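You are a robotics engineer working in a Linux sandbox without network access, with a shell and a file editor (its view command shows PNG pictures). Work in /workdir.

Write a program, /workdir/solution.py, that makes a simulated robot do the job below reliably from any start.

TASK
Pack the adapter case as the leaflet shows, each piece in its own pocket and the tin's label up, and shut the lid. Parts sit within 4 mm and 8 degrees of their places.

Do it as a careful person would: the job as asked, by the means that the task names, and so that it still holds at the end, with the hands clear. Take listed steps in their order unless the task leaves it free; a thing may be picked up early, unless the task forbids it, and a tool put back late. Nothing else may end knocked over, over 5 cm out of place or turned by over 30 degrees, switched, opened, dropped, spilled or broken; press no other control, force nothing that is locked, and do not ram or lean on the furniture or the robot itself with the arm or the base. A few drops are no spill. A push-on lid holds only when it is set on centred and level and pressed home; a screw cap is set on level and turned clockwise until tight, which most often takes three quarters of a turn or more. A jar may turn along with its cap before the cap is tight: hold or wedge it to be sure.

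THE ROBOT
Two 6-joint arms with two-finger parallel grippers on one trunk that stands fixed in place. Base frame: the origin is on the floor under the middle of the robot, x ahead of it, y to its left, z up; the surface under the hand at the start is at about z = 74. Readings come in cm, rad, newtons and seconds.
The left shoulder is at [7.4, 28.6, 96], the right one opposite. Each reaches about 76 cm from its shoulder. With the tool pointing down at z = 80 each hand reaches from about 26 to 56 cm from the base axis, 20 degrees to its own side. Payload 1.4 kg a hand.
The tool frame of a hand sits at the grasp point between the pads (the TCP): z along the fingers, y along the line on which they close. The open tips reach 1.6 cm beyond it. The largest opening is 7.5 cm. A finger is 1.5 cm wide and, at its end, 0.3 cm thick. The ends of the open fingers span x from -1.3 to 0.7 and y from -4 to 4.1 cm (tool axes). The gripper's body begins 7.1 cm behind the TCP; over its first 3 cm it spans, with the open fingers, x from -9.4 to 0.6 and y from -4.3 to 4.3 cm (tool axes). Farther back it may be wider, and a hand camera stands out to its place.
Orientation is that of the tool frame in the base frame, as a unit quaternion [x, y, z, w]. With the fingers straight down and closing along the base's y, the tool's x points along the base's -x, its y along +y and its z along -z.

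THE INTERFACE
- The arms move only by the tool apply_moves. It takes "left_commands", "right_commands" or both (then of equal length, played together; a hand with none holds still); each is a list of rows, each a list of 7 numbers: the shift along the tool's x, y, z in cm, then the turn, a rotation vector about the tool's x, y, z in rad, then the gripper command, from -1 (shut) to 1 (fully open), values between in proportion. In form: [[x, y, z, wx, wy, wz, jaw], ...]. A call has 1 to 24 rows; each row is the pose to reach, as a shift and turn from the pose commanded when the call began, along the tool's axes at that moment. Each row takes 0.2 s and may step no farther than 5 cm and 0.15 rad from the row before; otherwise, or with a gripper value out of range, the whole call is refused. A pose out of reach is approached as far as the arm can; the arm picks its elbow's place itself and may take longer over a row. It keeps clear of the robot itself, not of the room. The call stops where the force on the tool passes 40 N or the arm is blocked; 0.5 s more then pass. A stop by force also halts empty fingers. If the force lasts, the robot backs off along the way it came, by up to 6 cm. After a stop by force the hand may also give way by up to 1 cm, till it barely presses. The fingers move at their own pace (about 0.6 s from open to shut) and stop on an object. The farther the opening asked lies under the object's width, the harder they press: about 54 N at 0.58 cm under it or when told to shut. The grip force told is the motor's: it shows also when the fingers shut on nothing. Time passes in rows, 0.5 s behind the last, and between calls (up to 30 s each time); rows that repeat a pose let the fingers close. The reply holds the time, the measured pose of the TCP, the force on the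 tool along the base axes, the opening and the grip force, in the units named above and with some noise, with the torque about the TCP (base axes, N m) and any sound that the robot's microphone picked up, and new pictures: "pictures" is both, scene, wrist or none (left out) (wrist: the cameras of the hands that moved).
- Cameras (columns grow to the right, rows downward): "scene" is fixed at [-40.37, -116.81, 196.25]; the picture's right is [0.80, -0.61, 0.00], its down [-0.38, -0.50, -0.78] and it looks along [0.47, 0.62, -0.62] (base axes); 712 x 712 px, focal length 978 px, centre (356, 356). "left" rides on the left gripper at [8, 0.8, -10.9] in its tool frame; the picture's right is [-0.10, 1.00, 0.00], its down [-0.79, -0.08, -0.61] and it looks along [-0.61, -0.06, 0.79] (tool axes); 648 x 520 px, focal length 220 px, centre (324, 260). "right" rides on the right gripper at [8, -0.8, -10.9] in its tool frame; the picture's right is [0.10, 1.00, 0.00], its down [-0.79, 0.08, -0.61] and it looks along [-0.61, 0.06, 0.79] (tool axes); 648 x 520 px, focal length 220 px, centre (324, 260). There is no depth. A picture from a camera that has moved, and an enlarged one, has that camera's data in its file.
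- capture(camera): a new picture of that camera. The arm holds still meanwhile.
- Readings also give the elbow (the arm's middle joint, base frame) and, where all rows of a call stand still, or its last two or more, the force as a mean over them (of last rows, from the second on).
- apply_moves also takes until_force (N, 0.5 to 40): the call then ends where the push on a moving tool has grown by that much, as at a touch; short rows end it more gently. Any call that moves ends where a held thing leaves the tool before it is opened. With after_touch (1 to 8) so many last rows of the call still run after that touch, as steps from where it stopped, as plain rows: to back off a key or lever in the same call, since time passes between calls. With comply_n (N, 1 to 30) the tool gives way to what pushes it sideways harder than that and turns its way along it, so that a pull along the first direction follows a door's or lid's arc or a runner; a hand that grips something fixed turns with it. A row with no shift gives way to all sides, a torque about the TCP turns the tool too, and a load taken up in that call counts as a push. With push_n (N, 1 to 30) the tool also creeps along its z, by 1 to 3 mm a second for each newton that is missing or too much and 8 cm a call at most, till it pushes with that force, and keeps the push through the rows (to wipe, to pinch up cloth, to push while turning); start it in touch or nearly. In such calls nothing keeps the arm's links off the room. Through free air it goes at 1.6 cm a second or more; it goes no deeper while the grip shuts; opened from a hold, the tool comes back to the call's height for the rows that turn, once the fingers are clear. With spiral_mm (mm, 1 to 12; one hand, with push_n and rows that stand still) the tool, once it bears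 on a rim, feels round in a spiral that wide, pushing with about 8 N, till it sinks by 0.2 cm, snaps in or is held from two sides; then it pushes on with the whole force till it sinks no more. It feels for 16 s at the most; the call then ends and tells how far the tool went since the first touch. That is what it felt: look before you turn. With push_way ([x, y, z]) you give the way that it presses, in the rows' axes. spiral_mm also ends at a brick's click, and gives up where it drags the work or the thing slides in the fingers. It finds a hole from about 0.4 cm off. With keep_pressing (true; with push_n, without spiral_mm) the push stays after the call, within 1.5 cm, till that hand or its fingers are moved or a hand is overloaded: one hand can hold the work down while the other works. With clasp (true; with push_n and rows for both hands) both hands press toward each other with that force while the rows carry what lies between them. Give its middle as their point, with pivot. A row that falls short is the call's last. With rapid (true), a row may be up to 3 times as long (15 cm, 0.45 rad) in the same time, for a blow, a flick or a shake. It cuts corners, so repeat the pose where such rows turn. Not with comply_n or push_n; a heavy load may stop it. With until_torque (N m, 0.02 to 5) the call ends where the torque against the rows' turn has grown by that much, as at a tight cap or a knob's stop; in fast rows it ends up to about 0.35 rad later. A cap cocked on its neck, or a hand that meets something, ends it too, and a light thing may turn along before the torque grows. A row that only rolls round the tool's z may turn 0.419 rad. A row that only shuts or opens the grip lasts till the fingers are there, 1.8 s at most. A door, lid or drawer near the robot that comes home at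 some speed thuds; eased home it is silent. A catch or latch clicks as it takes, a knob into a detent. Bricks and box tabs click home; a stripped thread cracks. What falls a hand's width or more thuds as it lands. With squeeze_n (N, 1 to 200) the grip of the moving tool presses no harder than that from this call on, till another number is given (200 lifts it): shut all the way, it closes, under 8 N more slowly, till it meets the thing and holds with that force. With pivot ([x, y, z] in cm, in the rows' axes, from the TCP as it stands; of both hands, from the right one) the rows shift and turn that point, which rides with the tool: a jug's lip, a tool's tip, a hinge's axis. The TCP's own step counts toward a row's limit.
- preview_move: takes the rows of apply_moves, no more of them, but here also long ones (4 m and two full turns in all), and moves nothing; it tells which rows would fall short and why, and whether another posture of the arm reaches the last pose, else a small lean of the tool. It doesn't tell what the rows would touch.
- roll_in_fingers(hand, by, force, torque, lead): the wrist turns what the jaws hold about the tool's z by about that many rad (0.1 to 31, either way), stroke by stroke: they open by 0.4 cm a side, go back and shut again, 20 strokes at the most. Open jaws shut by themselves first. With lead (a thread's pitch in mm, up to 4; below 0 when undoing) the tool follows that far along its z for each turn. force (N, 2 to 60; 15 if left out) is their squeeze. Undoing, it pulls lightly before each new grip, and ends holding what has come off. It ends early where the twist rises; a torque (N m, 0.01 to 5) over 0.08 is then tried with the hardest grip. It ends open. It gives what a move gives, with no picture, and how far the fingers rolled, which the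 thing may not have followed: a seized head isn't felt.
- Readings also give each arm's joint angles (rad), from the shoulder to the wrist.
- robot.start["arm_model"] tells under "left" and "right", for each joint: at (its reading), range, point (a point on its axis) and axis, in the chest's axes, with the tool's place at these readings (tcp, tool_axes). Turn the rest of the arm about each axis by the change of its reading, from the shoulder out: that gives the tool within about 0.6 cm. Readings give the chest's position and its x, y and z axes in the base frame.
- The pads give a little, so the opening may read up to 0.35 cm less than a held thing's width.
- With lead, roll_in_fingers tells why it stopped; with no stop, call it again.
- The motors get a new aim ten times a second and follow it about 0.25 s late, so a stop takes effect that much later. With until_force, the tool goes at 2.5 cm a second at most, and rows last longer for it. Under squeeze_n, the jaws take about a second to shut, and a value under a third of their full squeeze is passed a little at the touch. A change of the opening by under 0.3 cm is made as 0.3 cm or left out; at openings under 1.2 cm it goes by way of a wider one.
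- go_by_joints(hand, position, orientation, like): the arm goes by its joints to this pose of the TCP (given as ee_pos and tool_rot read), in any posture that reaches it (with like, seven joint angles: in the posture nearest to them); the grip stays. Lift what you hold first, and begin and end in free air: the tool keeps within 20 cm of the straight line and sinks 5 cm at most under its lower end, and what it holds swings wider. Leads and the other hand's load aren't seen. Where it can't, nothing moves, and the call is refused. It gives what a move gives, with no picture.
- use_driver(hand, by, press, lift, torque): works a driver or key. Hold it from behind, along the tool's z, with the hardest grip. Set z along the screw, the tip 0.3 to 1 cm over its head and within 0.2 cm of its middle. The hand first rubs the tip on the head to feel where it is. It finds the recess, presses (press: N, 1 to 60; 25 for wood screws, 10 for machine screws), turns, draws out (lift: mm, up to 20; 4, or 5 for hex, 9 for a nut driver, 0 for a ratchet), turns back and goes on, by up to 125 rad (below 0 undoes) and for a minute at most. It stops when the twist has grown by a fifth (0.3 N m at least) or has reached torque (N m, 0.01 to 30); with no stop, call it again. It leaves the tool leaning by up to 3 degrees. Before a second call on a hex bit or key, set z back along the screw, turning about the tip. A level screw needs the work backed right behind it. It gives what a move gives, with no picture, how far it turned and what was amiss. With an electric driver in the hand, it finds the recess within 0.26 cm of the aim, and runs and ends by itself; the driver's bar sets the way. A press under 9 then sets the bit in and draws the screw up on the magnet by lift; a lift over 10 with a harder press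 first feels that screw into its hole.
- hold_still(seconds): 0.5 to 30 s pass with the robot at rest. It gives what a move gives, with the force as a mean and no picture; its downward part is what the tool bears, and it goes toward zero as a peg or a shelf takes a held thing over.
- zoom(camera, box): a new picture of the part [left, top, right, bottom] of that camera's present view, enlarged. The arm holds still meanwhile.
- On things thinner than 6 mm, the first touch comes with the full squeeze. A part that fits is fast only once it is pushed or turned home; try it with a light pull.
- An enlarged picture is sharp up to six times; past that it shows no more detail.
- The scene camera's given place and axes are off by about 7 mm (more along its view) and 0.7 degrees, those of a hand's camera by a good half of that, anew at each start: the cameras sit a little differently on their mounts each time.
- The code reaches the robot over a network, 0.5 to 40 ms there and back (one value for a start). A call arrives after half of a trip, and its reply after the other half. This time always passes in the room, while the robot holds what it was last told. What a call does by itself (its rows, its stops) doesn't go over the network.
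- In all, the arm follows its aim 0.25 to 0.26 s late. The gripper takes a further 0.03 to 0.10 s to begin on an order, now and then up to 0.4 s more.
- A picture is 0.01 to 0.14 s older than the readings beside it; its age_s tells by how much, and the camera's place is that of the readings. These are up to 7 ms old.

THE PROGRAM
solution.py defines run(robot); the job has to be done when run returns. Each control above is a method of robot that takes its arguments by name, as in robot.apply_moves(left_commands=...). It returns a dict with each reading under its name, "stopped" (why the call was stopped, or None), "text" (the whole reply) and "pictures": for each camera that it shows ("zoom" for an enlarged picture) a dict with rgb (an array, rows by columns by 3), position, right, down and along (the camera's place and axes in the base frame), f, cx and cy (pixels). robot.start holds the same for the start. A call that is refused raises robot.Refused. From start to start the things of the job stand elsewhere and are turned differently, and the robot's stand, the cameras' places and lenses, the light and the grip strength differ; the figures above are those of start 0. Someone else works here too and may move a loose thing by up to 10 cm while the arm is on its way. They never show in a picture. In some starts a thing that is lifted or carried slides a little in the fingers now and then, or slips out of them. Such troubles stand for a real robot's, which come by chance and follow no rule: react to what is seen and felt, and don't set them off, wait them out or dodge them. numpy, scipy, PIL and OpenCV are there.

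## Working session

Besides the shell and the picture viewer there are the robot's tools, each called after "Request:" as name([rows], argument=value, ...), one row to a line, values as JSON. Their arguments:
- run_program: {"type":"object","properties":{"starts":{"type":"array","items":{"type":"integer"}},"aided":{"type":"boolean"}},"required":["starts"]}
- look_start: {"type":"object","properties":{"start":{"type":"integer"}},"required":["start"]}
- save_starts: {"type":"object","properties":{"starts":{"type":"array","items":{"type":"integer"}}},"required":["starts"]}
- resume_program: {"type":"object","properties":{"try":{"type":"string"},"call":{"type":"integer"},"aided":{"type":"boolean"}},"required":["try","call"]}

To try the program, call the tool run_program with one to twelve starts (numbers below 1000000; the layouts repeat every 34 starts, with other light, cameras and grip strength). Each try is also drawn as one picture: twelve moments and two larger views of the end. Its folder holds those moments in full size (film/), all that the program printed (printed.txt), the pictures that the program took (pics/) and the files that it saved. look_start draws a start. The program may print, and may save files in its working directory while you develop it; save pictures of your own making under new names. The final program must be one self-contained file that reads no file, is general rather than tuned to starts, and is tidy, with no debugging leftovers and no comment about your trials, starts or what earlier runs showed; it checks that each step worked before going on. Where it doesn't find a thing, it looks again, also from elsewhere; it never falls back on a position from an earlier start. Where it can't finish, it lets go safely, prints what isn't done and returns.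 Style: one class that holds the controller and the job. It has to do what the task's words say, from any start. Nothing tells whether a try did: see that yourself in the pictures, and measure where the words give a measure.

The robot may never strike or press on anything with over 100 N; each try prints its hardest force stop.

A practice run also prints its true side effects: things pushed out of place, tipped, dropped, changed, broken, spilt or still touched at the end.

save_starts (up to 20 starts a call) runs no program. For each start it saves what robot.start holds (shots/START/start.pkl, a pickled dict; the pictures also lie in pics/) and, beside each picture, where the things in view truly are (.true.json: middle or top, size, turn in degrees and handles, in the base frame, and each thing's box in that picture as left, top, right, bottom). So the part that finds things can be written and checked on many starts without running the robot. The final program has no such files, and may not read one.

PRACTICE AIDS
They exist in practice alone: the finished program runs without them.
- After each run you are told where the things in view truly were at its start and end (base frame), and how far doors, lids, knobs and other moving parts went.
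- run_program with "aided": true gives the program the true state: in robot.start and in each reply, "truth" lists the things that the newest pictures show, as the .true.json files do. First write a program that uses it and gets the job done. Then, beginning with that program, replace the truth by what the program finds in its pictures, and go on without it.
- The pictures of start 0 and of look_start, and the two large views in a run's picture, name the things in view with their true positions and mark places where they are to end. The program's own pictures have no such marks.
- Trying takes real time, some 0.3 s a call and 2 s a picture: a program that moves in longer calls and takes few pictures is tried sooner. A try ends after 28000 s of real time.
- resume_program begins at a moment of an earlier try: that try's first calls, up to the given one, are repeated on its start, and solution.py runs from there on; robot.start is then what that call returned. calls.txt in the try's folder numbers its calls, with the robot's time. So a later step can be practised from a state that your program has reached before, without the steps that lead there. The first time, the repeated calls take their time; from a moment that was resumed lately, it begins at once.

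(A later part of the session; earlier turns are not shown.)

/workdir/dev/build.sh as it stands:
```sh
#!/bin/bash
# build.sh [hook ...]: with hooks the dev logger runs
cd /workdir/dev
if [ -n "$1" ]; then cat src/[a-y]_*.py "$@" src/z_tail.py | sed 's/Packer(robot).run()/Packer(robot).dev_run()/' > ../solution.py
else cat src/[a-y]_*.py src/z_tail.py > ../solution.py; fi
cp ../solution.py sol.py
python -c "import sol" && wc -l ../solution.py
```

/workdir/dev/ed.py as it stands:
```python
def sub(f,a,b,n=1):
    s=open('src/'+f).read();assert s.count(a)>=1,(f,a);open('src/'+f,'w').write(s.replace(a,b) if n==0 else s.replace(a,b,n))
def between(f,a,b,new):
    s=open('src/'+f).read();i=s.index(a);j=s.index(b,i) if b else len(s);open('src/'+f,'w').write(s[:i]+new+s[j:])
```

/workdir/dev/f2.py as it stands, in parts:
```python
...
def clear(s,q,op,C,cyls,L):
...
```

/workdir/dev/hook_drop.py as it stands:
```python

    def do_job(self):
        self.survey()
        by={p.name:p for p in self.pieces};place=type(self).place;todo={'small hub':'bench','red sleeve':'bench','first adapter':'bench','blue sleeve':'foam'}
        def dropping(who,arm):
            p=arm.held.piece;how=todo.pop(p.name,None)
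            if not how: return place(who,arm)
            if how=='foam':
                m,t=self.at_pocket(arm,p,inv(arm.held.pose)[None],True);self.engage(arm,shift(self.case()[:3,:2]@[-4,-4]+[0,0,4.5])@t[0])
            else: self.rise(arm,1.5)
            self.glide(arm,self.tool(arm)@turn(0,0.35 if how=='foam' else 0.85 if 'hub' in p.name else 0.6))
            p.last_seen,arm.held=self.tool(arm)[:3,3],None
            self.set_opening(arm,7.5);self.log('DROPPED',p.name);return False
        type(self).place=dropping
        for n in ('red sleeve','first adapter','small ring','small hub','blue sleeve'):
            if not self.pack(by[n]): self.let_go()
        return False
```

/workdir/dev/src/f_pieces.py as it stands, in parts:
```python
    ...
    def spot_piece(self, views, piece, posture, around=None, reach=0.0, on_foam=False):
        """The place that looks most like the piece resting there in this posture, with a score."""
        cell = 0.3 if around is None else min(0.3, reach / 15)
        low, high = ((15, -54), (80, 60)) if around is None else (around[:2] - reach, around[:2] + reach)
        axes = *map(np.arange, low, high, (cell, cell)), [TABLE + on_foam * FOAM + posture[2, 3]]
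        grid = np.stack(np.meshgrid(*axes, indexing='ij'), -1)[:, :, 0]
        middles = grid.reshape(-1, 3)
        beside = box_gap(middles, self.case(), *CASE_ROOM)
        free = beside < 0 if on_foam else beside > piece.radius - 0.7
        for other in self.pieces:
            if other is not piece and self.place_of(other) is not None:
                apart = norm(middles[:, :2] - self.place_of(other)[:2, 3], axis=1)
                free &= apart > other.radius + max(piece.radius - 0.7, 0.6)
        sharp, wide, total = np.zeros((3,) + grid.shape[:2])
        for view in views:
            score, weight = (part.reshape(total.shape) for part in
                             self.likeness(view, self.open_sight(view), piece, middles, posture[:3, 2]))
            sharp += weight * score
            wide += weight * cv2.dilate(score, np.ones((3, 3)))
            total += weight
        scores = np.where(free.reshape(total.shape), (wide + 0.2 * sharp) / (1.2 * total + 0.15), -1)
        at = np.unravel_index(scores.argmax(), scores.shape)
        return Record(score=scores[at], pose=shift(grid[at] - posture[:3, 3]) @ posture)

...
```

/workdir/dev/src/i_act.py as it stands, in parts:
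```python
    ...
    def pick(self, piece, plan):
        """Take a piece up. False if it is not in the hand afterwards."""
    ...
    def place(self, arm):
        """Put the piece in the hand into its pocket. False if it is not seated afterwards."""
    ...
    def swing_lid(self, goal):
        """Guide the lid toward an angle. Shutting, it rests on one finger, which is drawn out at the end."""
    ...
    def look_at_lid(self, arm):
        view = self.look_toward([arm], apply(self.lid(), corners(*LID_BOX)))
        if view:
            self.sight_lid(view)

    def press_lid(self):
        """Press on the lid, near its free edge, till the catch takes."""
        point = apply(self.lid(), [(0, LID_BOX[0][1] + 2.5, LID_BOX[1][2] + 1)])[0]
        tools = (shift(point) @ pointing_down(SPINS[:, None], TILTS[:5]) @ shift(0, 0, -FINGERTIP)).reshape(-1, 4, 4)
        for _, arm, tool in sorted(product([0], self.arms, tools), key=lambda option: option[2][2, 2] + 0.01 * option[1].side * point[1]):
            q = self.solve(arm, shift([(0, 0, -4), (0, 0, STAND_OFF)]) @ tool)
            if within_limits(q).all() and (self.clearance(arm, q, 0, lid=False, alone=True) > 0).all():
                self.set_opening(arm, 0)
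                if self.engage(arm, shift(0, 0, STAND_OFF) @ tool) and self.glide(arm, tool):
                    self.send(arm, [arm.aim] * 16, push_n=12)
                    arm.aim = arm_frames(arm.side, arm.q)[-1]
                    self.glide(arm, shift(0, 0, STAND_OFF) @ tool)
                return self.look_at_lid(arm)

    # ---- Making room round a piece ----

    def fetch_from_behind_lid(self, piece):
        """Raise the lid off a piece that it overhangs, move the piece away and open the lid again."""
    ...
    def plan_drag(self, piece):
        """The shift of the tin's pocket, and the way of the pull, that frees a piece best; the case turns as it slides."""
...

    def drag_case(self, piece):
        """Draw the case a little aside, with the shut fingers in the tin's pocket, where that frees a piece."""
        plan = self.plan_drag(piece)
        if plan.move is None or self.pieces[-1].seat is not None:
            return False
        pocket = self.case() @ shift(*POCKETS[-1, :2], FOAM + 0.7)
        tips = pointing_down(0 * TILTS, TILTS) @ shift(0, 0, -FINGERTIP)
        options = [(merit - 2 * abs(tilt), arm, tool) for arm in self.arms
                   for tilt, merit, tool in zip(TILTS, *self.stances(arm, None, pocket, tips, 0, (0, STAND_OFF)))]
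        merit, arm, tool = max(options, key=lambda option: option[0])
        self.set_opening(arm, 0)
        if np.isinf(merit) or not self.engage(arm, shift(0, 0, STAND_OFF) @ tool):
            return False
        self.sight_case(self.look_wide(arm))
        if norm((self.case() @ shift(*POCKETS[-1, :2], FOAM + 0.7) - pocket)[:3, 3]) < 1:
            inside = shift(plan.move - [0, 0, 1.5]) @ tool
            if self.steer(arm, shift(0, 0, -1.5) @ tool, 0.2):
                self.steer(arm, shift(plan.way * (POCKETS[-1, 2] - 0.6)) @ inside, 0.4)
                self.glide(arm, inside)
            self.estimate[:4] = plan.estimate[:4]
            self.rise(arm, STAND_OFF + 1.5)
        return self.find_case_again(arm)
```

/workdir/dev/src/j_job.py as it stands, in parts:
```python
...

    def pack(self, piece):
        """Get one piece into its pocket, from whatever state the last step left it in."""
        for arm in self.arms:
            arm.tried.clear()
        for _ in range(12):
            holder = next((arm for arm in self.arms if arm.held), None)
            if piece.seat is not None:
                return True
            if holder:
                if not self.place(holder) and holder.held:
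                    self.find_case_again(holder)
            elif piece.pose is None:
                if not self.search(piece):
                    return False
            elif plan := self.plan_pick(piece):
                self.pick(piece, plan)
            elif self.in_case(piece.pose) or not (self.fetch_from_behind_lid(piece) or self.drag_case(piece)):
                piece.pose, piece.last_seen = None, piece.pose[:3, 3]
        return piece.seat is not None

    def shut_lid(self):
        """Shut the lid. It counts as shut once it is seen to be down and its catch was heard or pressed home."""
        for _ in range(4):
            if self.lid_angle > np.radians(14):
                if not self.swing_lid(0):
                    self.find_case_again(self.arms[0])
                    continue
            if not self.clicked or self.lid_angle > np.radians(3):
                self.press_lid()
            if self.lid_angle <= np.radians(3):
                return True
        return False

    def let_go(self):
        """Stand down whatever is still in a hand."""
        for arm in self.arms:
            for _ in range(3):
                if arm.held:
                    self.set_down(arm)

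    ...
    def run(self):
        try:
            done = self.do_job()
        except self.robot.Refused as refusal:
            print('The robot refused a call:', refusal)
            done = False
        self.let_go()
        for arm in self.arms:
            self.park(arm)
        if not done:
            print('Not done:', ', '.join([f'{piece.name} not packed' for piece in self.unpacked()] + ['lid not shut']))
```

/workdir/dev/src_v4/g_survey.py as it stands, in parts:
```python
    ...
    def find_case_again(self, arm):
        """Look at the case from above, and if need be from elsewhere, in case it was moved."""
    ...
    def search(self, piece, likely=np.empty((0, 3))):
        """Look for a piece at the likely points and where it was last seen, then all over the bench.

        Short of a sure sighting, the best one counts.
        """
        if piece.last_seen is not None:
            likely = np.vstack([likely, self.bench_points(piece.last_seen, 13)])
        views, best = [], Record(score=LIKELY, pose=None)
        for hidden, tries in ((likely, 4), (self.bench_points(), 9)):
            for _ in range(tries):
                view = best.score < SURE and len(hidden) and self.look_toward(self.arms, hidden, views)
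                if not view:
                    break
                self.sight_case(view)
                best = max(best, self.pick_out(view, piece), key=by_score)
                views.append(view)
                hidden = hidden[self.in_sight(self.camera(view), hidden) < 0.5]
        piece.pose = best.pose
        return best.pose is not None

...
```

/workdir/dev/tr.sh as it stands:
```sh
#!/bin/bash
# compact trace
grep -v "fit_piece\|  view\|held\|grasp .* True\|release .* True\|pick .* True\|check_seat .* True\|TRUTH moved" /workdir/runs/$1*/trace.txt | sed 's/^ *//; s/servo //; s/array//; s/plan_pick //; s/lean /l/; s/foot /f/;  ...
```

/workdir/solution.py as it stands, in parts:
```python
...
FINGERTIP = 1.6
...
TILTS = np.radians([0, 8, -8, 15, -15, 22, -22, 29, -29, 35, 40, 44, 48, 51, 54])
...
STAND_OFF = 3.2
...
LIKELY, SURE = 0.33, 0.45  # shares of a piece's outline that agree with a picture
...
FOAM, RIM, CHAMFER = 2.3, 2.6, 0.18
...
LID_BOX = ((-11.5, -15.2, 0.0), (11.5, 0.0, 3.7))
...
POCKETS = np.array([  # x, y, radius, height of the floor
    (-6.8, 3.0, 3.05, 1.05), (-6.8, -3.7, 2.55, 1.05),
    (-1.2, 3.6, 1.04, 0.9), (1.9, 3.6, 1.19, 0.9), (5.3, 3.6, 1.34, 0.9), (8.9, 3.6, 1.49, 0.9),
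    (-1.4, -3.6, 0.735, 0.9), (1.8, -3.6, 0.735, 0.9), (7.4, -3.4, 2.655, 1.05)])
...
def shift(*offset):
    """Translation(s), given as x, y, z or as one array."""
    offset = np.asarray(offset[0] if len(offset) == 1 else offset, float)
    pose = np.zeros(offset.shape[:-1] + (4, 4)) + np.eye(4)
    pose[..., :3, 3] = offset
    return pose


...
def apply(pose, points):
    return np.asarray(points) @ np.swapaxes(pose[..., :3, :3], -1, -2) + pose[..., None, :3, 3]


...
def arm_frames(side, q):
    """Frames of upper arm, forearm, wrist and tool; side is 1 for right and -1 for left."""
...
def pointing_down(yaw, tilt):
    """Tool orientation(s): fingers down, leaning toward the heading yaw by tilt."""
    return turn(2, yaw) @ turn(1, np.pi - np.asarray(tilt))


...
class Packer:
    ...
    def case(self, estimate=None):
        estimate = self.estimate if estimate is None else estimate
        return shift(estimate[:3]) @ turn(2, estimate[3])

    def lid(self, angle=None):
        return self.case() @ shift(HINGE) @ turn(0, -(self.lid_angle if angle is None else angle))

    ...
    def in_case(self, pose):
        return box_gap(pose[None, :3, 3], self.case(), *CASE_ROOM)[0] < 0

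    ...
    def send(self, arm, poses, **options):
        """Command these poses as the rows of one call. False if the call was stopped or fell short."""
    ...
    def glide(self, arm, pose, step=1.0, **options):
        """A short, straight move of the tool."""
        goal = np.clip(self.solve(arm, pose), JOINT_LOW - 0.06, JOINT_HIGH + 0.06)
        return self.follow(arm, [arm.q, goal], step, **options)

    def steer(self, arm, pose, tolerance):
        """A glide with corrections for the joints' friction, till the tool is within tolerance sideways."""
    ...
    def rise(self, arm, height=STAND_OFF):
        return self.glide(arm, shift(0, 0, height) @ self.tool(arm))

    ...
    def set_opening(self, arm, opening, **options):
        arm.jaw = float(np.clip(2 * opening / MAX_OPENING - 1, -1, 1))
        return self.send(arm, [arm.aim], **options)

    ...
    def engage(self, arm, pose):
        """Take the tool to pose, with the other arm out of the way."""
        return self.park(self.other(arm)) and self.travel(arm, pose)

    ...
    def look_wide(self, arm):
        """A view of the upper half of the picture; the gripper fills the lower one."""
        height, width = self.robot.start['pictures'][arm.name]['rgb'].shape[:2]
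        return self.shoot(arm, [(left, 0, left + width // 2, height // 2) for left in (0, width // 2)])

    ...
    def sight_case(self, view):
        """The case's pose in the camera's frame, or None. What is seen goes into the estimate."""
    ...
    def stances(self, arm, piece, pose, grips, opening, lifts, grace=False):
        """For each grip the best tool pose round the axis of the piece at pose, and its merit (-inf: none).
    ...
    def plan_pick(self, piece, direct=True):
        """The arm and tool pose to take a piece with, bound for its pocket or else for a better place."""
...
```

Request:
run_program(starts=[0,22], aided=true)

```text
start 0: the program ran to its end; ended at 478 s after 250 calls; force stops 0; side effects: none; picture: runs/026_start0/film.png
truly, at the start (base frame, cm): adapter case middle [37.0, -2.0, 75.3], turned 142.0 degrees; large pilot ring middle [52.3, 21.5, 75.1], turned 64.0 degrees; large drive hub middle [26.9, 28.1, 76.1], turned 88.0 degrees; small pilot ring middle [37.4, 23.9, 75.1], turned -125.0 degrees; small drive hub middle [35.1, 34.4, 75.9], turned -65.0 degrees; red injector sleeve middle [32.3, -28.9, 75.6], turned 153.0 degrees; yellow injector sleeve middle [40.5, -25.4, 75.6], turned 128.0 degrees; purple injector sleeve middle [53.1, -26.6, 75.6], turned -164.0 degrees; blue injector sleeve middle [57.0, -16.8, 75.6], turned -60.0 degrees; brass adapter middle [27.4, -23.5, 76.1], turned -61.0 degrees; brass adapter middle [32.9, -21.7, 76.1], turned -169.0 degrees; seal tin middle [27.4, 19.6, 75.3], turned 69.0 degrees; adapter case lid middle [29.5, -11.5, 83.3], turned to 105.0 degrees (shut 0.0, open 105.0); o-ring carton middle [36.5, -59.5, 74.8], turned -96.0 degrees
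truly, at the end (base frame, cm): adapter case middle [37.0, -1.9, 75.3], turned 142.0 degrees; large drive hub middle [26.9, 28.1, 76.1], turned 88.0 degrees; small pilot ring middle [44.6, -3.2, 76.1], turned -157.0 degrees; small drive hub middle [44.6, -3.2, 76.9], turned -166.0 degrees; red injector sleeve middle [35.7, -5.4, 76.4], turned -30.0 degrees; yellow injector sleeve middle [40.5, -25.4, 75.6], turned 128.0 degrees; purple injector sleeve middle [53.1, -26.6, 75.6], turned -164.0 degrees; blue injector sleeve middle [27.8, 0.8, 76.4], turned 75.0 degrees; brass adapter middle [40.3, 0.0, 76.9], turned 133.0 degrees; brass adapter middle [37.7, -18.6, 74.9], turned -12.0 degrees; seal tin middle [27.4, 19.6, 75.3], turned 69.0 degrees; o-ring carton middle [36.5, -59.5, 74.8], turned -96.0 degrees; blue square plug middle [29.0, 67.3, 74.8], turned 180.0 degrees; red square plug middle [34.0, 67.3, 74.8], turned 180.0 degrees; nozzle carton middle [45.5, -59.5, 74.9], turned -82.0 degrees; green square plug middle [39.0, 67.3, 74.8], turned 180.0 degrees
truly, parts that move: adapter case lid turns from 0 (shut) to 105 (open) degrees: 105 at the start, 103.5 to 105 on the way, 105 at the end; brown mailer left inner wall turns from 90 (shut) to 0 (open) degrees: -0 at the start, -0 to -0 on the way, -0 at the end
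Not done: large ring not packed, large hub not packed, yellow sleeve not packed, purple sleeve not packed, second adapter not packed, tin not packed, lid not shut

start 22: the program ran to its end; ended at 521 s after 309 calls; force stops 0; side effects: none; picture: runs/026_start22/film.png
truly, at the start (base frame, cm): adapter case middle [48.5, 4.1, 75.3], turned -104.0 degrees; large pilot ring middle [31.1, 26.7, 75.1], turned 90.0 degrees; large drive hub middle [29.2, 18.2, 76.1], turned 80.0 degrees; small pilot ring middle [59.0, 33.0, 75.1], turned -163.0 degrees; small drive hub middle [44.6, 38.0, 75.9], turned 14.0 degrees; red injector sleeve middle [41.8, -30.4, 75.6], turned 17.0 degrees; yellow injector sleeve middle [29.8, -4.5, 75.6], turned 163.0 degrees; purple injector sleeve middle [47.4, -12.7, 75.6], turned -143.0 degrees; blue injector sleeve middle [38.5, -12.7, 75.6], turned 68.0 degrees; brass adapter middle [36.6, -17.8, 76.1], turned 12.0 degrees; brass adapter middle [38.7, -25.7, 76.1], turned 162.0 degrees; seal tin middle [66.6, 19.5, 75.3], turned 47.0 degrees; adapter case lid middle [60.3, 1.2, 83.3], turned to 105.0 degrees (shut 0.0, open 105.0)
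truly, at the end (base frame, cm): adapter case middle [48.5, 4.1, 75.3], turned -104.0 degrees; large pilot ring middle [31.1, 26.7, 75.1], turned 90.0 degrees; large drive hub middle [29.2, 18.2, 76.1], turned 80.0 degrees; small pilot ring middle [46.4, 11.6, 76.1], turned 169.0 degrees; small drive hub middle [46.4, 11.6, 76.9], turned -120.0 degrees; red injector sleeve middle [52.2, 4.4, 76.4], turned 35.0 degrees; yellow injector sleeve middle [29.8, -4.5, 75.6], turned 163.0 degrees; purple injector sleeve middle [47.4, -12.7, 75.6], turned -143.0 degrees; blue injector sleeve middle [49.9, -5.4, 76.4], turned 167.0 degrees; brass adapter middle [45.3, 6.3, 76.9], turned -2.0 degrees; brass adapter middle [38.7, -27.0, 76.1], turned 145.0 degrees; seal tin middle [66.6, 19.5, 75.3], turned 47.0 degrees; o-ring carton middle [41.5, -59.5, 74.8], turned -96.0 degrees; yellow square plug middle [29.0, 67.3, 74.8], turned 180.0 degrees; blue square plug middle [34.0, 67.3, 74.8], turned 180.0 degrees; red square plug middle [39.0, 67.3, 74.8], turned 180.0 degrees
truly, parts that move: adapter case lid turns from 0 (shut) to 105 (open) degrees: 105 at the start, 105 to 105 on the way, 105 at the end; brown mailer left inner wall turns from 90 (shut) to 0 (open) degrees: -0 at the start, -0 to -0 on the way, -0 at the end
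Not done: large ring not packed, large hub not packed, yellow sleeve not packed, purple sleeve not packed, second adapter not packed, tin not packed, lid not shut
```

```bash
cd /workdir; for r in 026_start0 026_start22; do echo == $r; grep -v "fit_piece\|  view\|held\|servo\|sight_case\|   seat" runs/$r/trace.txt | sed 's/^ *//; s/array//g; s/  */ /g' | cut -c1-120 | uniq | head -90; done
```

```text
== 026_start0
survey [] True 69.0s
plan_pick ['red sleeve'] ('right', 'tilt 0', ([ 32.1, -28.8, 77. ])) 0.4s
grasp ['right', 'red sleeve'] True 2.0s
pick ['red sleeve'] True 34.3s
TRUTH moved red injector sleeve [ 32.7 -30.4 81. ] [ 32.5 -26.8 75. ] 90
DROPPED red sleeve
pick_out ['red sleeve'] ('0.62', ([ 32.3, -27. , 75. ]), '0.00') 3.6s
search ['red sleeve'] True 9.3s
plan_pick ['red sleeve'] ('right', 'tilt 26', ([ 32.2, -28. , 76. ])) 0.1s
grasp ['right', 'red sleeve'] True 2.1s
pick ['red sleeve'] True 19.2s
plan_rest ['right'] ('tilt 47', ([ 34. , -28. , 75.6]), 'up 0.96') 0.3s
set_down ['right'] True 21.5s
place ['right'] True 21.5s
plan_pick ['red sleeve'] ('right', 'tilt 0', ([ 34., -28., 77.])) 0.4s
grasp ['right', 'red sleeve'] True 1.9s
pick ['red sleeve'] True 19.3s
release ['right'] True 4.5s
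place ['right'] True 55.4s
plan_pick ['first adapter'] ('right', 'tilt 29', ([ 32.8, -22. , 78.6])) 0.3s
grasp ['right', 'first adapter'] True 1.9s
pick ['first adapter'] True 24.4s
DROPPED first adapter
sight_piece ['right', 'first adapter'] ('0.43', ([ 37.6, -18.9, 74.5]), '-0.01') 5.6s
pick_out ['first adapter'] ('0.70', ([ 27.4, -24. , 76.2]), '1.00') 10.8s
search ['first adapter'] True 21.2s
plan_pick ['first adapter'] ('right', 'tilt 7', ([ 27.4, -24.1, 78.7])) 0.4s
grasp ['right', 'first adapter'] True 2.4s
pick ['first adapter'] True 23.7s
release ['right'] True 5.5s
place ['right'] True 110.6s
plan_pick ['small ring'] ('left', 'tilt 15', ([37. , 24. , 76.6])) 0.5s
grasp ['left', 'small ring'] True 2.3s
pick ['small ring'] True 23.1s
TRUTH moved small pilot ring [44.6 -3.2 76.7] [44.7 -3.3 76.1] 0
release ['left'] True 5.1s
place ['left'] True 29.7s
plan_pick ['small hub'] ('left', 'tilt 15', ([34.6, 34.2, 77.7])) 0.4s
grasp ['left', 'small hub'] True 2.1s
pick ['small hub'] True 16.6s
TRUTH moved small drive hub [35. 33.5 80.3] [38. 35. 75.9] 0
DROPPED small hub
pick_out ['small hub'] ('0.66', ([37.4, 35.2, 75.9]), '1.00') 4.2s
search ['small hub'] True 12.2s
plan_pick ['small hub'] ('left', 'tilt 15', ([37.3, 35. , 77.6])) 0.5s
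grasp ['left', 'small hub'] True 2.4s
pick ['small hub'] True 16.4s
release ['left'] True 5.5s
place ['left'] True 48.9s
plan_pick ['blue sleeve'] ('right', 'tilt 15', ([ 56.5, -16.9, 77. ])) 0.3s
grasp ['right', 'blue sleeve'] True 2.8s
pick ['blue sleeve'] True 22.7s
TRUTH moved blue injector sleeve [33.8 1.5 81.9] [34.5 2. 77.8] 0
DROPPED blue sleeve
pick_out ['blue sleeve'] ('0.80', ([34.3, 2. , 77.8]), '1.00') 5.1s
search ['blue sleeve'] True 20.5s
plan_pick ['blue sleeve'] ('left', 'tilt 0', ([34.3, 2. , 79.2])) 0.4s
grasp ['left', 'blue sleeve'] True 2.4s
pick ['blue sleeve'] True 19.4s
TRUTH moved blue injector sleeve [27.7 0.8 77. ] [27.8 0.8 76.4] 0
release ['left'] True 5.8s
place ['left'] True 30.0s
let_go [] None 0.0s
== 026_start22
survey [] True 66.0s
plan_pick ['red sleeve'] ('right', 'tilt 29', ([ 41.3, -30.2, 77. ])) 0.3s
grasp ['right', 'red sleeve'] True 1.8s
pick ['red sleeve'] True 37.4s
TRUTH moved red injector sleeve [ 42.1 -31.4 80. ] [ 51.4 -41.1 75. ] 90
DROPPED red sleeve
pick_out ['red sleeve'] ('0.74', ([ 51.6, -40.9, 74.6]), '-0.00') 2.9s
search ['red sleeve'] True 7.5s
plan_pick ['red sleeve'] ('right', 'tilt 0', ([ 52. , -41.3, 75.7])) 0.0s
grasp ['right', 'red sleeve'] True 2.3s
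pick ['red sleeve'] True 34.1s
plan_rest ['right'] ('tilt 0', ([ 54., -36., 75.]), 'up 0.00') 0.1s
set_down ['right'] True 14.0s
place ['right'] True 14.1s
plan_pick ['red sleeve'] ('right', 'tilt 47', ([ 52.7, -36.5, 75.8])) 0.1s
grasp ['right', 'red sleeve'] True 1.6s
pick ['red sleeve'] True 15.7s
plan_rest ['right'] ('tilt 31', ([ 54. , -36. , 75.6]), 'up 0.99') 0.3s
TRUTH moved red injector sleeve [ 54. -36.6 76. ] [ 54. -37.3 75.6] 0
set_down ['right'] True 18.7s
place ['right'] True 18.7s
plan_pick ['red sleeve'] ('right', 'tilt 29', ([ 53.6, -35.9, 77. ])) 0.2s
grasp ['right', 'red sleeve'] True 1.4s
pick ['red sleeve'] True 17.4s
release ['right'] True 4.4s
place ['right'] True 65.7s
plan_pick ['first adapter'] ('right', 'tilt 15', ([ 38.5, -25.2, 78.6])) 0.4s
grasp ['right', 'first adapter'] True 2.4s
pick ['first adapter'] True 22.4s
DROPPED first adapter
pick_out ['first adapter'] ('0.67', ([ 36.4, -17.8, 76.1]), '1.00') 3.5s
search ['first adapter'] True 10.6s
plan_pick ['first adapter'] ('right', 'tilt 14', ([ 36.3, -18. , 78.5])) 0.4s
grasp ['right', 'first adapter'] True 2.1s
pick ['first adapter'] True 17.8s
release ['right'] True 4.7s
place ['right'] True 58.9s
plan_pick ['small ring'] ('left', 'tilt 22', ([58.5, 33.6, 76.6])) 0.2s
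grasp ['left', 'small ring'] True 2.0s
pick ['small ring'] True 26.9s
TRUTH moved small pilot ring [46.6 11.6 77.1] [46.5 11.5 76.1] 0
release ['left'] True 4.8s
place ['left'] True 47.8s
plan_pick ['small hub'] ('left', 'tilt 8', ([44. , 38.4, 77.7])) 0.3s
grasp ['left', 'small hub'] True 2.2s
pick ['small hub'] True 21.1s
DROPPED small hub
pick_out ['small hub'] ('0.71', ([38.6, 43.2, 75.6]), '0.01') 7.5s
search ['small hub'] True 14.6s
plan_pick ['small hub'] ('left', 'tilt 29', ([37.6, 44.4, 76.5])) 0.0s
grasp ['left', 'small hub'] True 2.0s
pick ['small hub'] True 26.5s
plan_rest ['left'] ('tilt 48', ([38. , 36. , 75.9]), 'up 0.98') 0.4s
set_down ['left'] True 22.8s
place ['left'] True 22.8s
plan_pick ['small hub'] ('left', 'tilt 8', ([37.9, 36. , 77.7])) 0.4s
grasp ['left', 'small hub'] True 2.2s
pick ['small hub'] True 17.0s
release ['left'] True 5.2s
place ['left'] True 48.2s
plan_pick ['blue sleeve'] ('right', 'tilt 0', ([ 38.4, -12.3, 77. ])) 0.3s
grasp ['right', 'blue sleeve'] True 1.9s
pick ['blue sleeve'] True 18.9s
TRUTH moved blue injector sleeve [47.3 -0.6 81.4] [48.7 -0.4 77.8] 0
DROPPED blue sleeve
pick_out ['blue sleeve'] ('0.77', ([49. , 0.1, 78. ]), '1.00') 5.1s
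search ['blue sleeve'] True 11.3s
plan_pick ['blue sleeve'] ('right', 'tilt 15', ([48.9, -0.1, 79.4])) 0.3s
grasp ['right', 'blue sleeve'] True 2.3s
pick ['blue sleeve'] True 18.9s
release ['right'] True 4.3s
place ['right'] True 68.0s
let_go [] None 0.0s
```

```bash
cd /workdir; dev/tr.sh 026_start0 | grep -A22 "first adapter.*tilt 7" | cut -c1-70 | paste - - ; cd dev; python - <<'E'
s=open('hook_drop.py').read()
s=s.replace("todo={'small hub':'bench','red sleeve':'bench','first adapter':'bench','blue sleeve':'foam'}","todo={'large hub':'bench','red sleeve':'foam','first adapter':'foam','second adapter':'bench','tin':'foam'}")
s=s.replace("('red sleeve','first adapter','small ring','small hub','blue sleeve')","('large ring','large hub','red sleeve','first adapter','second adapter','tin')").replace("0.35 if how=='foam'","0.5 if how=='foam'")
s=s.replace("@[-4,-4]","@([-4,2] if p.name=='tin' else [4,-4] if 'sleeve' in p.name else [3,3])")
open('hook_drop.py','w').write(s)
E
./build.sh hook_log.py hook_drop.py
```

```text
['first adapter'] ('right', 'tilt 7', ([ 27.4, -24.1, 78.7])) 0.4s	[0.08 0.04] f4.16 l0.5 sc 0.50
[-0.32 0.23] f2.86 l0.7 sc 0.47	[0.22 0.05] f3.07 l0.3 sc 0.50
[-0.2 -0.22] f2.61 l0.9 sc 0.49	[0.15 0.22] f3.20 l0.5 sc 0.49
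[-0.13 -0.31] f2.60 l0.9 sc 0.48	[0.05 0.17] f2.90 l0.6 sc 0.49
[0.17 0.24] f2.18 l0.4 sc 0.48	[ 0.06 -0.07] f2.88 l0.6 sc 0.47
[-0.08 -0.02] f2.94 l0.7 sc 0.49	[-0.02 -0.13] f0.91 l1.0 sc 0.45
seat first adapter [-0.02 0.08 0.05] case l1.2 sc 0.51	place ['right'] True 110.6s
['small ring'] ('left', 'tilt 15', ([37. , 24. , 76.6])) 0.5s	[0.09 0.05] f5.87 l0.5 sc 0.70
[-0.12 0. ] f2.72 l0.5 sc 0.72	[-0.03 -0. ] f1.67 l0.1 sc 0.72
seat small ring [-0.08 0.04 0. ] case l0.2 sc 0.78	place ['left'] True 29.7s
['small hub'] ('left', 'tilt 15', ([34.6, 34.2, 77.7])) 0.4s	DROPPED small hub
sight_case [] False 0.5s	
1734 ../solution.py
```

Request:
run_program(starts=[3,17], aided=true)

```text
start 3: the program ran to its end; ended at 1238 s after 680 calls; force stops 0; side effects: none; picture: runs/027_start3/film.png
truly, at the start (base frame, cm): adapter case middle [38.9, 10.5, 75.3], turned -101.0 degrees; large pilot ring middle [43.7, 45.3, 75.1], turned 156.0 degrees; large drive hub middle [41.8, 32.3, 76.1], turned 60.0 degrees; small pilot ring middle [59.2, 29.7, 75.1], turned -110.0 degrees; small drive hub middle [28.1, 26.6, 75.9], turned -83.0 degrees; red injector sleeve middle [22.2, 8.4, 75.6], turned 88.0 degrees; yellow injector sleeve middle [40.7, -9.2, 75.6], turned -65.0 degrees; purple injector sleeve middle [49.1, -22.8, 75.6], turned -177.0 degrees; blue injector sleeve middle [25.1, -15.8, 75.6], turned -30.0 degrees; brass adapter middle [41.1, -27.9, 76.1], turned -154.0 degrees; brass adapter middle [39.7, -18.1, 76.1], turned -85.0 degrees; seal tin middle [26.0, -7.3, 75.3], turned 63.0 degrees; adapter case lid middle [50.9, 8.2, 83.3], turned to 105.0 degrees (shut 0.0, open 105.0); leaflet middle [72.3, -11.9, 87.3], turned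 -77.0 degrees
truly, at the end (base frame, cm): adapter case middle [39.0, 10.4, 75.3], turned -100.0 degrees; large pilot ring middle [43.2, 16.5, 76.1], turned 10.0 degrees; large drive hub middle [42.5, 27.8, 76.1], turned -127.0 degrees; small pilot ring middle [59.2, 29.7, 75.1], turned -110.0 degrees; small drive hub middle [28.1, 26.6, 75.9], turned -83.0 degrees; red injector sleeve middle [42.8, 11.0, 76.4], turned 6.0 degrees; yellow injector sleeve middle [34.3, -7.2, 75.6], turned -60.0 degrees; purple injector sleeve middle [49.1, -22.8, 75.6], turned -177.0 degrees; blue injector sleeve middle [25.1, -15.8, 75.6], turned -30.0 degrees; brass adapter middle [35.2, 9.3, 76.9], turned -41.0 degrees; brass adapter middle [35.8, 12.4, 76.9], turned -170.0 degrees; seal tin middle [34.0, 4.1, 77.6], turned -137.0 degrees; o-ring carton middle [36.5, -54.5, 74.8], turned -96.0 degrees; nozzle carton middle [45.5, -54.5, 74.9], turned -82.0 degrees; brown mailer left inner wall middle [33.0, -66.9, 74.1], turned to -0.0 degrees (shut 90.0, open 0.0); brown mailer left wall top middle [33.0, -70.0, 74.1], turned to -0.0 degrees (shut 90.0, open 0.0)
truly, parts that move: adapter case lid turns from 0 (shut) to 105 (open) degrees: 105 at the start, 105 to 105 on the way, 105 at the end; brown mailer left inner wall turns from 90 (shut) to 0 (open) degrees: -0 at the start, -0 to -0 on the way, -0 at the end; brown mailer left lid wing turns from 90 (shut) to 0 (open) degrees: 0 at the start, 0 to 0 on the way, 0 at the end; brown mailer left wall top turns from 90 (shut) to 0 (open) degrees: -0 at the start, -0 to -0 on the way, -0 at the end
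Not done: small ring not packed, large hub not packed, small hub not packed, yellow sleeve not packed, purple sleeve not packed, blue sleeve not packed, tin not packed, lid not shut

start 17: the program ran to its end; ended at 1383 s after 639 calls; force stops 0; side effects: none; picture: runs/027_start17/film.png
truly, at the start (base frame, cm): adapter case middle [36.0, 3.8, 75.3], turned 125.0 degrees; large pilot ring middle [53.5, 42.2, 75.1], turned 23.0 degrees; large drive hub middle [28.6, 33.3, 76.1], turned -74.0 degrees; small pilot ring middle [49.8, 30.1, 75.1], turned -4.0 degrees; small drive hub middle [42.9, 37.6, 75.9], turned -59.0 degrees; red injector sleeve middle [53.0, -3.7, 75.6], turned 78.0 degrees; yellow injector sleeve middle [44.0, -24.3, 75.6], turned -90.0 degrees; purple injector sleeve middle [45.7, -15.1, 75.6], turned -5.0 degrees; blue injector sleeve middle [56.7, -11.0, 75.6], turned 96.0 degrees; brass adapter middle [40.2, -21.1, 76.1], turned 94.0 degrees; brass adapter middle [34.9, -18.0, 76.1], turned -155.0 degrees; seal tin middle [34.8, 24.4, 75.3], turned 136.0 degrees; adapter case lid middle [26.1, -3.2, 83.3], turned to 105.0 degrees (shut 0.0, open 105.0); leaflet middle [71.9, -20.5, 87.3], turned -96.0 degrees; o-ring carton middle [36.5, -54.5, 74.8], turned -96.0 degrees; nozzle carton middle [45.5, -54.5, 74.9], turned -82.0 degrees
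truly, at the end (base frame, cm): adapter case middle [36.0, 3.8, 75.3], turned 125.0 degrees; large pilot ring middle [37.5, -3.5, 76.1], turned 29.0 degrees; large drive hub middle [37.4, -3.4, 77.1], turned -175.0 degrees; small pilot ring middle [49.8, 30.1, 75.1], turned -4.0 degrees; small drive hub middle [42.9, 37.6, 75.9], turned -59.0 degrees; yellow injector sleeve middle [44.0, -24.3, 75.6], turned -90.0 degrees; purple injector sleeve middle [45.7, -15.1, 75.6], turned -5.0 degrees; blue injector sleeve middle [56.7, -11.0, 75.6], turned 96.0 degrees; brass adapter middle [42.8, -0.1, 75.9], turned -81.0 degrees; seal tin middle [38.3, -15.4, 75.3], turned 32.0 degrees; o-ring carton middle [36.5, -54.5, 74.8], turned -96.0 degrees; nozzle carton middle [45.5, -54.5, 74.9], turned -82.0 degrees; brown mailer left inner wall middle [33.0, -66.9, 74.1], turned to -0.0 degrees (shut 90.0, open 0.0); brown mailer left wall top middle [33.0, -70.0, 74.1], turned to -0.0 degrees (shut 90.0, open 0.0); yellow square plug middle [24.0, 72.3, 74.8], turned 180.0 degrees; blue square plug middle [29.0, 72.3, 74.8], turned 180.0 degrees
truly, parts that move: adapter case lid turns from 0 (shut) to 105 (open) degrees: 105 at the start, 105 to 105 on the way, 105 at the end; brown mailer left inner wall turns from 90 (shut) to 0 (open) degrees: -0 at the start, -0 to -0 on the way, -0 at the end; brown mailer left wall top turns from 90 (shut) to 0 (open) degrees: -0 at the start, -0 to -0 on the way, -0 at the end; brown mailer left lid wing turns from 90 (shut) to 0 (open) degrees: 0 at the start, 0 to 0 on the way, 0 at the end
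Not done: small ring not packed, small hub not packed, red sleeve not packed, yellow sleeve not packed, purple sleeve not packed, blue sleeve not packed, second adapter not packed, tin not packed, lid not shut
```

```bash
cd /workdir; for r in 027_start3 027_start17; do echo == $r; grep -v "fit_piece\|  view\|held\|servo\|sight_case\|   seat\|grasp .* True\|release .* True\|pick .* True" runs/$r/trace.txt | sed 's/^ *//; s/array//g; s/  */ /g' | cut -c1-110 | uniq | head -70; done
```

```text
== 027_start3
survey [] True 61.6s
plan_pick ['large ring'] ('left', 'tilt 8', ([43.6, 45.3, 76.6])) 0.4s
TRUTH moved large pilot ring [43.1 16.6 76.9] [43.1 16.6 76.1] 0
place ['left'] True 49.0s
plan_pick ['large hub'] ('left', 'tilt 0', ([41.7, 32.4, 78. ])) 0.2s
TRUTH moved large drive hub [42.2 31.8 80.1] [48.1 27.3 76.2] 90
DROPPED large hub
pick_out ['large hub'] ('0.57', ([48. , 27.5, 75.7]), '-0.06') 5.6s
search ['large hub'] True 12.8s
plan_pick ['large hub'] ('left', 'tilt 48', ([46.4, 28.5, 76.4])) 0.0s
sight_piece ['left', 'large hub'] ('0.40', ([47.8, 27.6, 76. ]), '0.00') 2.9s
sight_piece ['left', 'large hub'] ('0.33', ([47.8, 27.5, 76. ]), '0.02') 4.6s
pick ['large hub'] False 24.2s
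pick_out ['large hub'] ('0.46', ([47.9, 27.3, 75.9]), '0.00') 6.0s
search ['large hub'] True 10.5s
plan_pick ['large hub'] ('left', 'tilt 50', ([46.2, 28.3, 76.6])) 0.0s
sight_piece ['left', 'large hub'] ('0.39', ([47.8, 27.6, 76. ]), '-0.00') 3.6s
pick ['large hub'] False 14.5s
plan_pick ['large hub'] ('left', 'tilt 33', ([48.3, 27.2, 76.6])) 0.0s
pick ['large hub'] False 4.7s
plan_pick ['large hub'] ('left', 'tilt 39', ([48.3, 27.2, 76.8])) 0.0s
plan_rest ['left'] ('tilt 39', ([42. , 28. , 76.2]), 'up -0.00') 0.1s
set_down ['left'] True 16.6s
place ['left'] True 16.6s
plan_pick ['large hub'] ('left', 'tilt 15', ([43.2, 28.7, 77.3])) 0.0s
plan_rest ['left'] ('tilt 52', ([42. , 28. , 76.1]), 'up 0.92') 0.4s
TRUTH moved large drive hub [42.5 27.7 76.8] [42.2 27.5 76.1] 0
set_down ['left'] True 16.6s
place ['left'] True 16.7s
plan_pick ['large hub'] ('left', 'tilt 0', ([42., 28., 78.])) 0.3s
plan_rest ['left'] ('tilt 0', ([42. , 28. , 76.1]), 'up 1.00') 0.3s
set_down ['left'] True 16.9s
let_go [] None 16.9s
plan_pick ['red sleeve'] ('left', 'tilt 15', ([22. , 8.5, 77. ])) 0.2s
TRUTH moved red injector sleeve [41.5 3.7 79.4] [42.2 7.3 76.9] 120
DROPPED red sleeve
pick_out ['red sleeve'] ('0.59', ([42.1, 8.1, 77. ]), '-0.44') 4.3s
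search ['red sleeve'] True 20.1s
plan_pick ['red sleeve'] ('right', 'tilt 19', ([42.1, 7.2, 78.3])) 0.1s
pick ['red sleeve'] False 27.9s
plan_pick ['red sleeve'] None 0.1s
pick_out ['red sleeve'] ('0.51', ([41.8, 7.9, 77.1]), '-0.49') 6.1s
search ['red sleeve'] True 15.0s
plan_pick ['red sleeve'] ('left', 'tilt 16', ([41.5, 7.4, 78.5])) 0.1s
plan_rest ['left'] ('tilt 47', ([34. , -4. , 75.6]), 'up 0.96') 0.5s
set_down ['left'] True 15.8s
place ['left'] True 15.9s
plan_pick ['red sleeve'] ('right', 'tilt 22', ([33.8, -4.2, 77. ])) 0.4s
TRUTH moved yellow injector sleeve [40.7 -9.2 75.6] [34.3 -7.2 75.6] 0
place ['right'] True 37.4s
plan_pick ['first adapter'] ('right', 'tilt 15', ([ 39.1, -18.1, 78.6])) 0.5s
DROPPED first adapter
pick_out ['first adapter'] ('0.53', ([41.6, 4.4, 77.4]), '1.00') 5.7s
search ['first adapter'] True 10.7s
plan_pick ['first adapter'] ('left', 'tilt 1', ([41.5, 4.4, 79.9])) 0.5s
place ['left'] True 99.2s
plan_pick ['second adapter'] ('right', 'tilt 15', ([ 40.6, -27.6, 78.6])) 0.4s
DROPPED second adapter
sight_piece ['right', 'second adapter'] ('0.44', ([ 43.4, -40.6, 75. ]), '-0.00') 4.4s
sight_piece ['right', 'second adapter'] ('0.44', ([ 43.4, -40.6, 75. ]), '-0.00') 5.1s
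pick_out ['second adapter'] ('0.44', ([ 43.4, -40.6, 75. ]), '-0.00') 10.0s
pick_out ['second adapter'] ('0.55', ([ 43.9, -40.7, 75.6]), '-0.01') 2.9s
search ['second adapter'] True 31.3s
plan_pick ['second adapter'] ('right', 'tilt 51', ([ 41.4, -40.2, 76.2])) 0.0s
place ['right'] True 49.5s
plan_pick ['tin'] ('left', 'tilt 0', ([25.5, -6.9, 76.7])) 0.4s
TRUTH moved seal tin [36.5 6.9 81.9] [34. 4.1 77.7] 94
DROPPED tin
pick_out ['tin'] ('0.00', False, False) 0.1s
pick_out ['tin'] ('0.00', False, False) 0.2s
== 027_start17
survey [] True 62.2s
plan_pick ['large ring'] ('left', 'tilt 0', ([53.1, 41.7, 76.6])) 0.3s
place ['left'] True 53.1s
plan_pick ['large hub'] ('left', 'tilt 0', ([28.2, 32.7, 78. ])) 0.2s
TRUTH moved large drive hub [29. 33. 80.1] [34. 31.9 76.2] 90
DROPPED large hub
TRUTH moved large drive hub [34. 31.9 76.2] [34.2 31.1 76.2] 90
pick_out ['large hub'] ('0.58', ([33.8, 30.7, 75.9]), '-0.01') 3.9s
search ['large hub'] True 8.8s
plan_pick ['large hub'] ('left', 'tilt 1', ([34.9, 31. , 77. ])) 0.0s
plan_rest ['left'] ('tilt 3', ([34. , 32. , 76.2]), 'up 0.00') 0.0s
set_down ['left'] True 14.7s
place ['left'] True 14.7s
plan_pick ['large hub'] ('left', 'tilt 15', ([34.8, 30.9, 77.3])) 0.0s
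plan_rest ['left'] ('tilt 52', ([34. , 32. , 76.1]), 'up 0.92') 0.3s
TRUTH moved large drive hub [34.9 32.5 76.8] [34.2 32.7 76.1] 0
TRUTH moved seal tin [34.8 24.4 75.3] [28.5 23.1 75.3] 0
set_down ['left'] True 15.5s
place ['left'] True 15.5s
plan_pick ['large hub'] ('left', 'tilt 0', ([34., 32., 78.])) 0.4s
place ['left'] True 39.1s
plan_pick ['red sleeve'] ('left', 'tilt 22', ([52.5, -3.7, 77. ])) 0.2s
TRUTH moved red injector sleeve [34.5 5.5 82.4] [33.3 11.2 76.5] 114
DROPPED red sleeve
TRUTH moved red injector sleeve [33.3 11.2 76.5] [34.3 11. 76. ] 90
pick_out ['red sleeve'] ('0.62', ([34.4, 10.7, 76. ]), '0.04') 2.8s
search ['red sleeve'] True 11.0s
plan_pick ['red sleeve'] None 0.0s
pick_out ['red sleeve'] ('0.63', ([34.4, 10.8, 76. ]), '-0.01') 3.1s
search ['red sleeve'] True 7.1s
plan_pick ['red sleeve'] None 0.0s
pick_out ['red sleeve'] ('0.63', ([34.4, 10.8, 76.1]), '-0.01') 2.9s
search ['red sleeve'] True 5.6s
plan_pick ['red sleeve'] None 0.0s
pick_out ['red sleeve'] ('0.63', ([34.4, 10.8, 76.1]), '-0.01') 3.1s
search ['red sleeve'] True 6.0s
plan_pick ['red sleeve'] None 0.0s
pick_out ['red sleeve'] ('0.66', ([34.4, 10.5, 76.1]), '0.00') 2.6s
search ['red sleeve'] True 6.2s
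plan_pick ['red sleeve'] None 0.0s
let_go [] None 0.0s
plan_pick ['first adapter'] ('right', 'tilt 8', ([ 40.1, -21.6, 78.6])) 0.2s
DROPPED first adapter
pick_out ['first adapter'] ('0.64', ([ 34.8, -18.2, 76.2]), '1.00') 4.2s
search ['first adapter'] True 21.2s
plan_pick ['first adapter'] ('right', 'tilt 15', ([ 35. , -18.2, 78.7])) 0.4s
place ['right'] True 61.5s
plan_pick ['second adapter'] ('right', 'tilt 0', ([ 34.5, -18.3, 78.6])) 0.4s
sight_piece ['right', 'second adapter'] ('0.00', ([ 34.6, -18.3, 76.1]), '1.00') 1.7s
pick ['second adapter'] False 8.8s
sight_piece ['right', 'second adapter'] ('0.25', ([ 43.1, -25.1, 76.6]), '1.00') 4.0s
sight_piece ['right', 'second adapter'] ('0.26', ([ 43.1, -25.2, 76.8]), '1.00') 5.3s
sight_piece ['right', 'second adapter'] ('0.26', ([ 43. , -25.2, 76.9]), '1.00') 5.6s
pick_out ['second adapter'] ('0.26', ([ 43. , -25.2, 76.9]), '1.00') 15.4s
sight_piece ['left', 'second adapter'] ('0.29', ([ 36.6, -55.6, 75.4]), '-0.03') 5.2s
sight_piece ['left', 'second adapter'] ('0.36', ([ 36.5, -57.2, 74.7]), '-0.06') 6.4s
sight_piece ['left', 'second adapter'] ('0.23', ([ 43.6, -26.6, 74.8]), '0.06') 5.8s
pick_out ['second adapter'] ('0.36', ([ 36.5, -57.2, 74.7]), '-0.06') 18.4s
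sight_piece ['right', 'second adapter'] ('0.22', ([ 37. , -53.1, 74.5]), '-0.10') 5.2s
sight_piece ['right', 'second adapter'] ('0.24', ([ 37.2, -53.2, 74.4]), '0.08') 6.5s
sight_piece ['right', 'second adapter'] ('0.24', ([ 46.8, -22.1, 74.9]), '-0.20') 6.1s
pick_out ['second adapter'] ('0.24', ([ 37.2, -53.2, 74.4]), '0.08') 18.6s
sight_piece ['right', 'second adapter'] ('0.30', ([27.6, 26.4, 74.8]), '-0.15') 3.9s
sight_piece ['right', 'second adapter'] ('0.30', ([28.2, 25.4, 75.3]), '-0.18') 5.4s
sight_piece ['right', 'second adapter'] ('0.29', ([26.3, 26.1, 74.7]), '0.15') 6.1s
pick_out ['second adapter'] ('0.30', ([27.6, 26.4, 74.8]), '-0.15') 16.3s
pick_out ['second adapter'] ('0.00', False, False) 0.7s
sight_piece ['left', 'second adapter'] ('0.22', ([26.6, 21.6, 74.7]), '0.15') 5.5s
sight_piece ['left', 'second adapter'] ('0.26', ([26.9, 22.1, 75.1]), '0.22') 6.0s
pick_out ['second adapter'] ('0.26', ([26.9, 22.1, 75.1]), '0.22') 12.3s
```

```bash
cd /workdir/dev; python - <<'E'
from ed import *
between('i_act.py',"    def press_lid","    # ---- Making room",'''    def reach_over(self, point):
        """Bring shut fingers above a point. Gives the arm and the tool pose with the tips at the point, or None."""
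        tips = pointing_down(0 * TILTS, TILTS) @ shift(0, 0, -FINGERTIP)
        options = [Record(score=merit - 3 * abs(tilt), arm=arm, tool=tool) for arm in self.arms
                   for tilt, merit, tool in zip(TILTS, *self.stances(arm, None, shift(point), tips, 0, (0, STAND_OFF)))]
        best = max(options, key=by_score)
        if np.isinf(best.score):
            return None
        self.set_opening(best.arm, 0)
        return best if self.engage(best.arm, shift(0, 0, STAND_OFF) @ best.tool) else None

    def press_lid(self):
        """Press on the lid, near its free edge, so that the catch takes. False if that couldn't be done."""
        plan = self.reach_over(apply(self.lid(), [(0, LID_BOX[0][1] + 2.5, LID_BOX[1][2] + 1)])[0])
        if not plan:
            return False
        arm = plan.arm
        pressed = self.glide(arm, plan.tool) and self.send(arm, [arm.aim] * 16, push_n=12)
        arm.aim = arm_frames(arm.side, arm.q)[-1]
        self.glide(arm, shift(0, 0, STAND_OFF) @ plan.tool)
        self.look_at_lid(arm)
        return pressed

''')
between('i_act.py',"    def drag_case",None,'''    def drag_case(self, piece):
        """Draw the case a little aside, with the shut fingers in the tin's pocket, where that frees a piece."""
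        def pocket():
            return (self.case() @ [*POCKETS[-1, :2], FOAM + 0.7, 1])[:3]

        plan, aimed_at = self.plan_drag(piece), pocket()
        stance = plan.move is not None and self.pieces[-1].seat is None and self.reach_over(aimed_at)
        if not stance:
            return False
        arm, inside = stance.arm, shift(0, 0, -1.5) @ stance.tool
        self.sight_case(self.look_wide(arm))
        if norm(pocket() - aimed_at) < 1:
            if self.steer(arm, inside, 0.2):
                self.steer(arm, shift(plan.move + plan.way * (POCKETS[-1, 2] - 0.6)) @ inside, 0.4)
                self.glide(arm, shift(plan.move) @ inside)
                self.estimate[:4] = plan.estimate[:4]
            self.rise(arm, STAND_OFF + 1.5)
        return self.find_case_again(arm)
''')
between('j_job.py',"    def pack","    def let_go",'''    def pack(self, piece):
        """Get one piece into its pocket, from whatever state the last step left it in."""
        for arm in self.arms:
            arm.tried.clear()
        dead_ends = 0
        for _ in range(20):
            holder = next((arm for arm in self.arms if arm.held), None)
            if piece.seat is not None or dead_ends == 3:
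                break
            if holder:
                if not self.place(holder) and holder.held:
                    self.find_case_again(holder)
            elif piece.pose is None:
                if not self.search(piece):
                    break
            elif plan := self.plan_pick(piece):
                self.pick(piece, plan)
            elif self.in_case(piece.pose) or not (self.fetch_from_behind_lid(piece) or self.drag_case(piece)):
                dead_ends += 1
                if dead_ends < 3 and piece.pose is not None:
                    piece.pose, piece.last_seen = None, piece.pose[:3, 3]
        return piece.seat is not None

    def shut_lid(self):
        """Shut the lid. It counts as shut once it is seen to be down and its catch was heard or pressed home."""
        for _ in range(5):
            if self.lid_angle > np.radians(14) and not self.swing_lid(0):
                self.find_case_again(self.arms[0])
                continue
            caught = self.clicked and self.lid_angle <= np.radians(3) or self.press_lid()
            if caught and self.lid_angle <= np.radians(3):
                return True
        return False

''')
sub('j_job.py',"""        except self.robot.Refused as refusal:
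            print('The robot refused a call:', refusal)""","""        except (self.robot.Refused, np.linalg.LinAlgError) as error:
            print('Stopped by an error:', error)""")
sub('f_pieces.py',"((15, -54), (80, 60))","((15, -51), (80, 60))")
sub('g_survey.py',"views, best = [], Record(score=LIKELY, pose=None)","views, best = [], Record(score=(LIKELY + SURE) / 2, pose=None)")
E
./build.sh; python - <<'E'
import re,ast
s=open('/workdir/solution.py').read()
names=set(re.findall(r'^([A-Z_]+)\b',s,re.M))|set(re.findall(r'def (\w+)',s))
print([n for n in names if len(re.findall(r'\b'+n+r'\b',s))<2])
print(max(len(l) for l in s.split('\n')), sum(len(l)>120 for l in s.split('\n')))
E
python -m pyflakes ../solution.py 2>&1 | head; sed -n '/def fetch_from_behind_lid/,/def open_lid/p' ../solution.py
```

```text
1645 ../solution.py
['__init__']
137 28
python3.13: No module named pyflakes
    def fetch_from_behind_lid(self, piece):
        """Raise the lid off a piece that it overhangs, move the piece away and open the lid again."""
        if not self.supposing(lid_angle=LID_UPRIGHT).plan_pick(piece, direct=False):
            return False
        plan = self.swing_lid(LID_UPRIGHT) and self.plan_pick(piece, direct=False)
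        if plan and self.pick(piece, plan):
            self.set_down(plan.arm)
        self.let_go()
        self.open_lid()
        return bool(plan)

    def open_lid(self):
```

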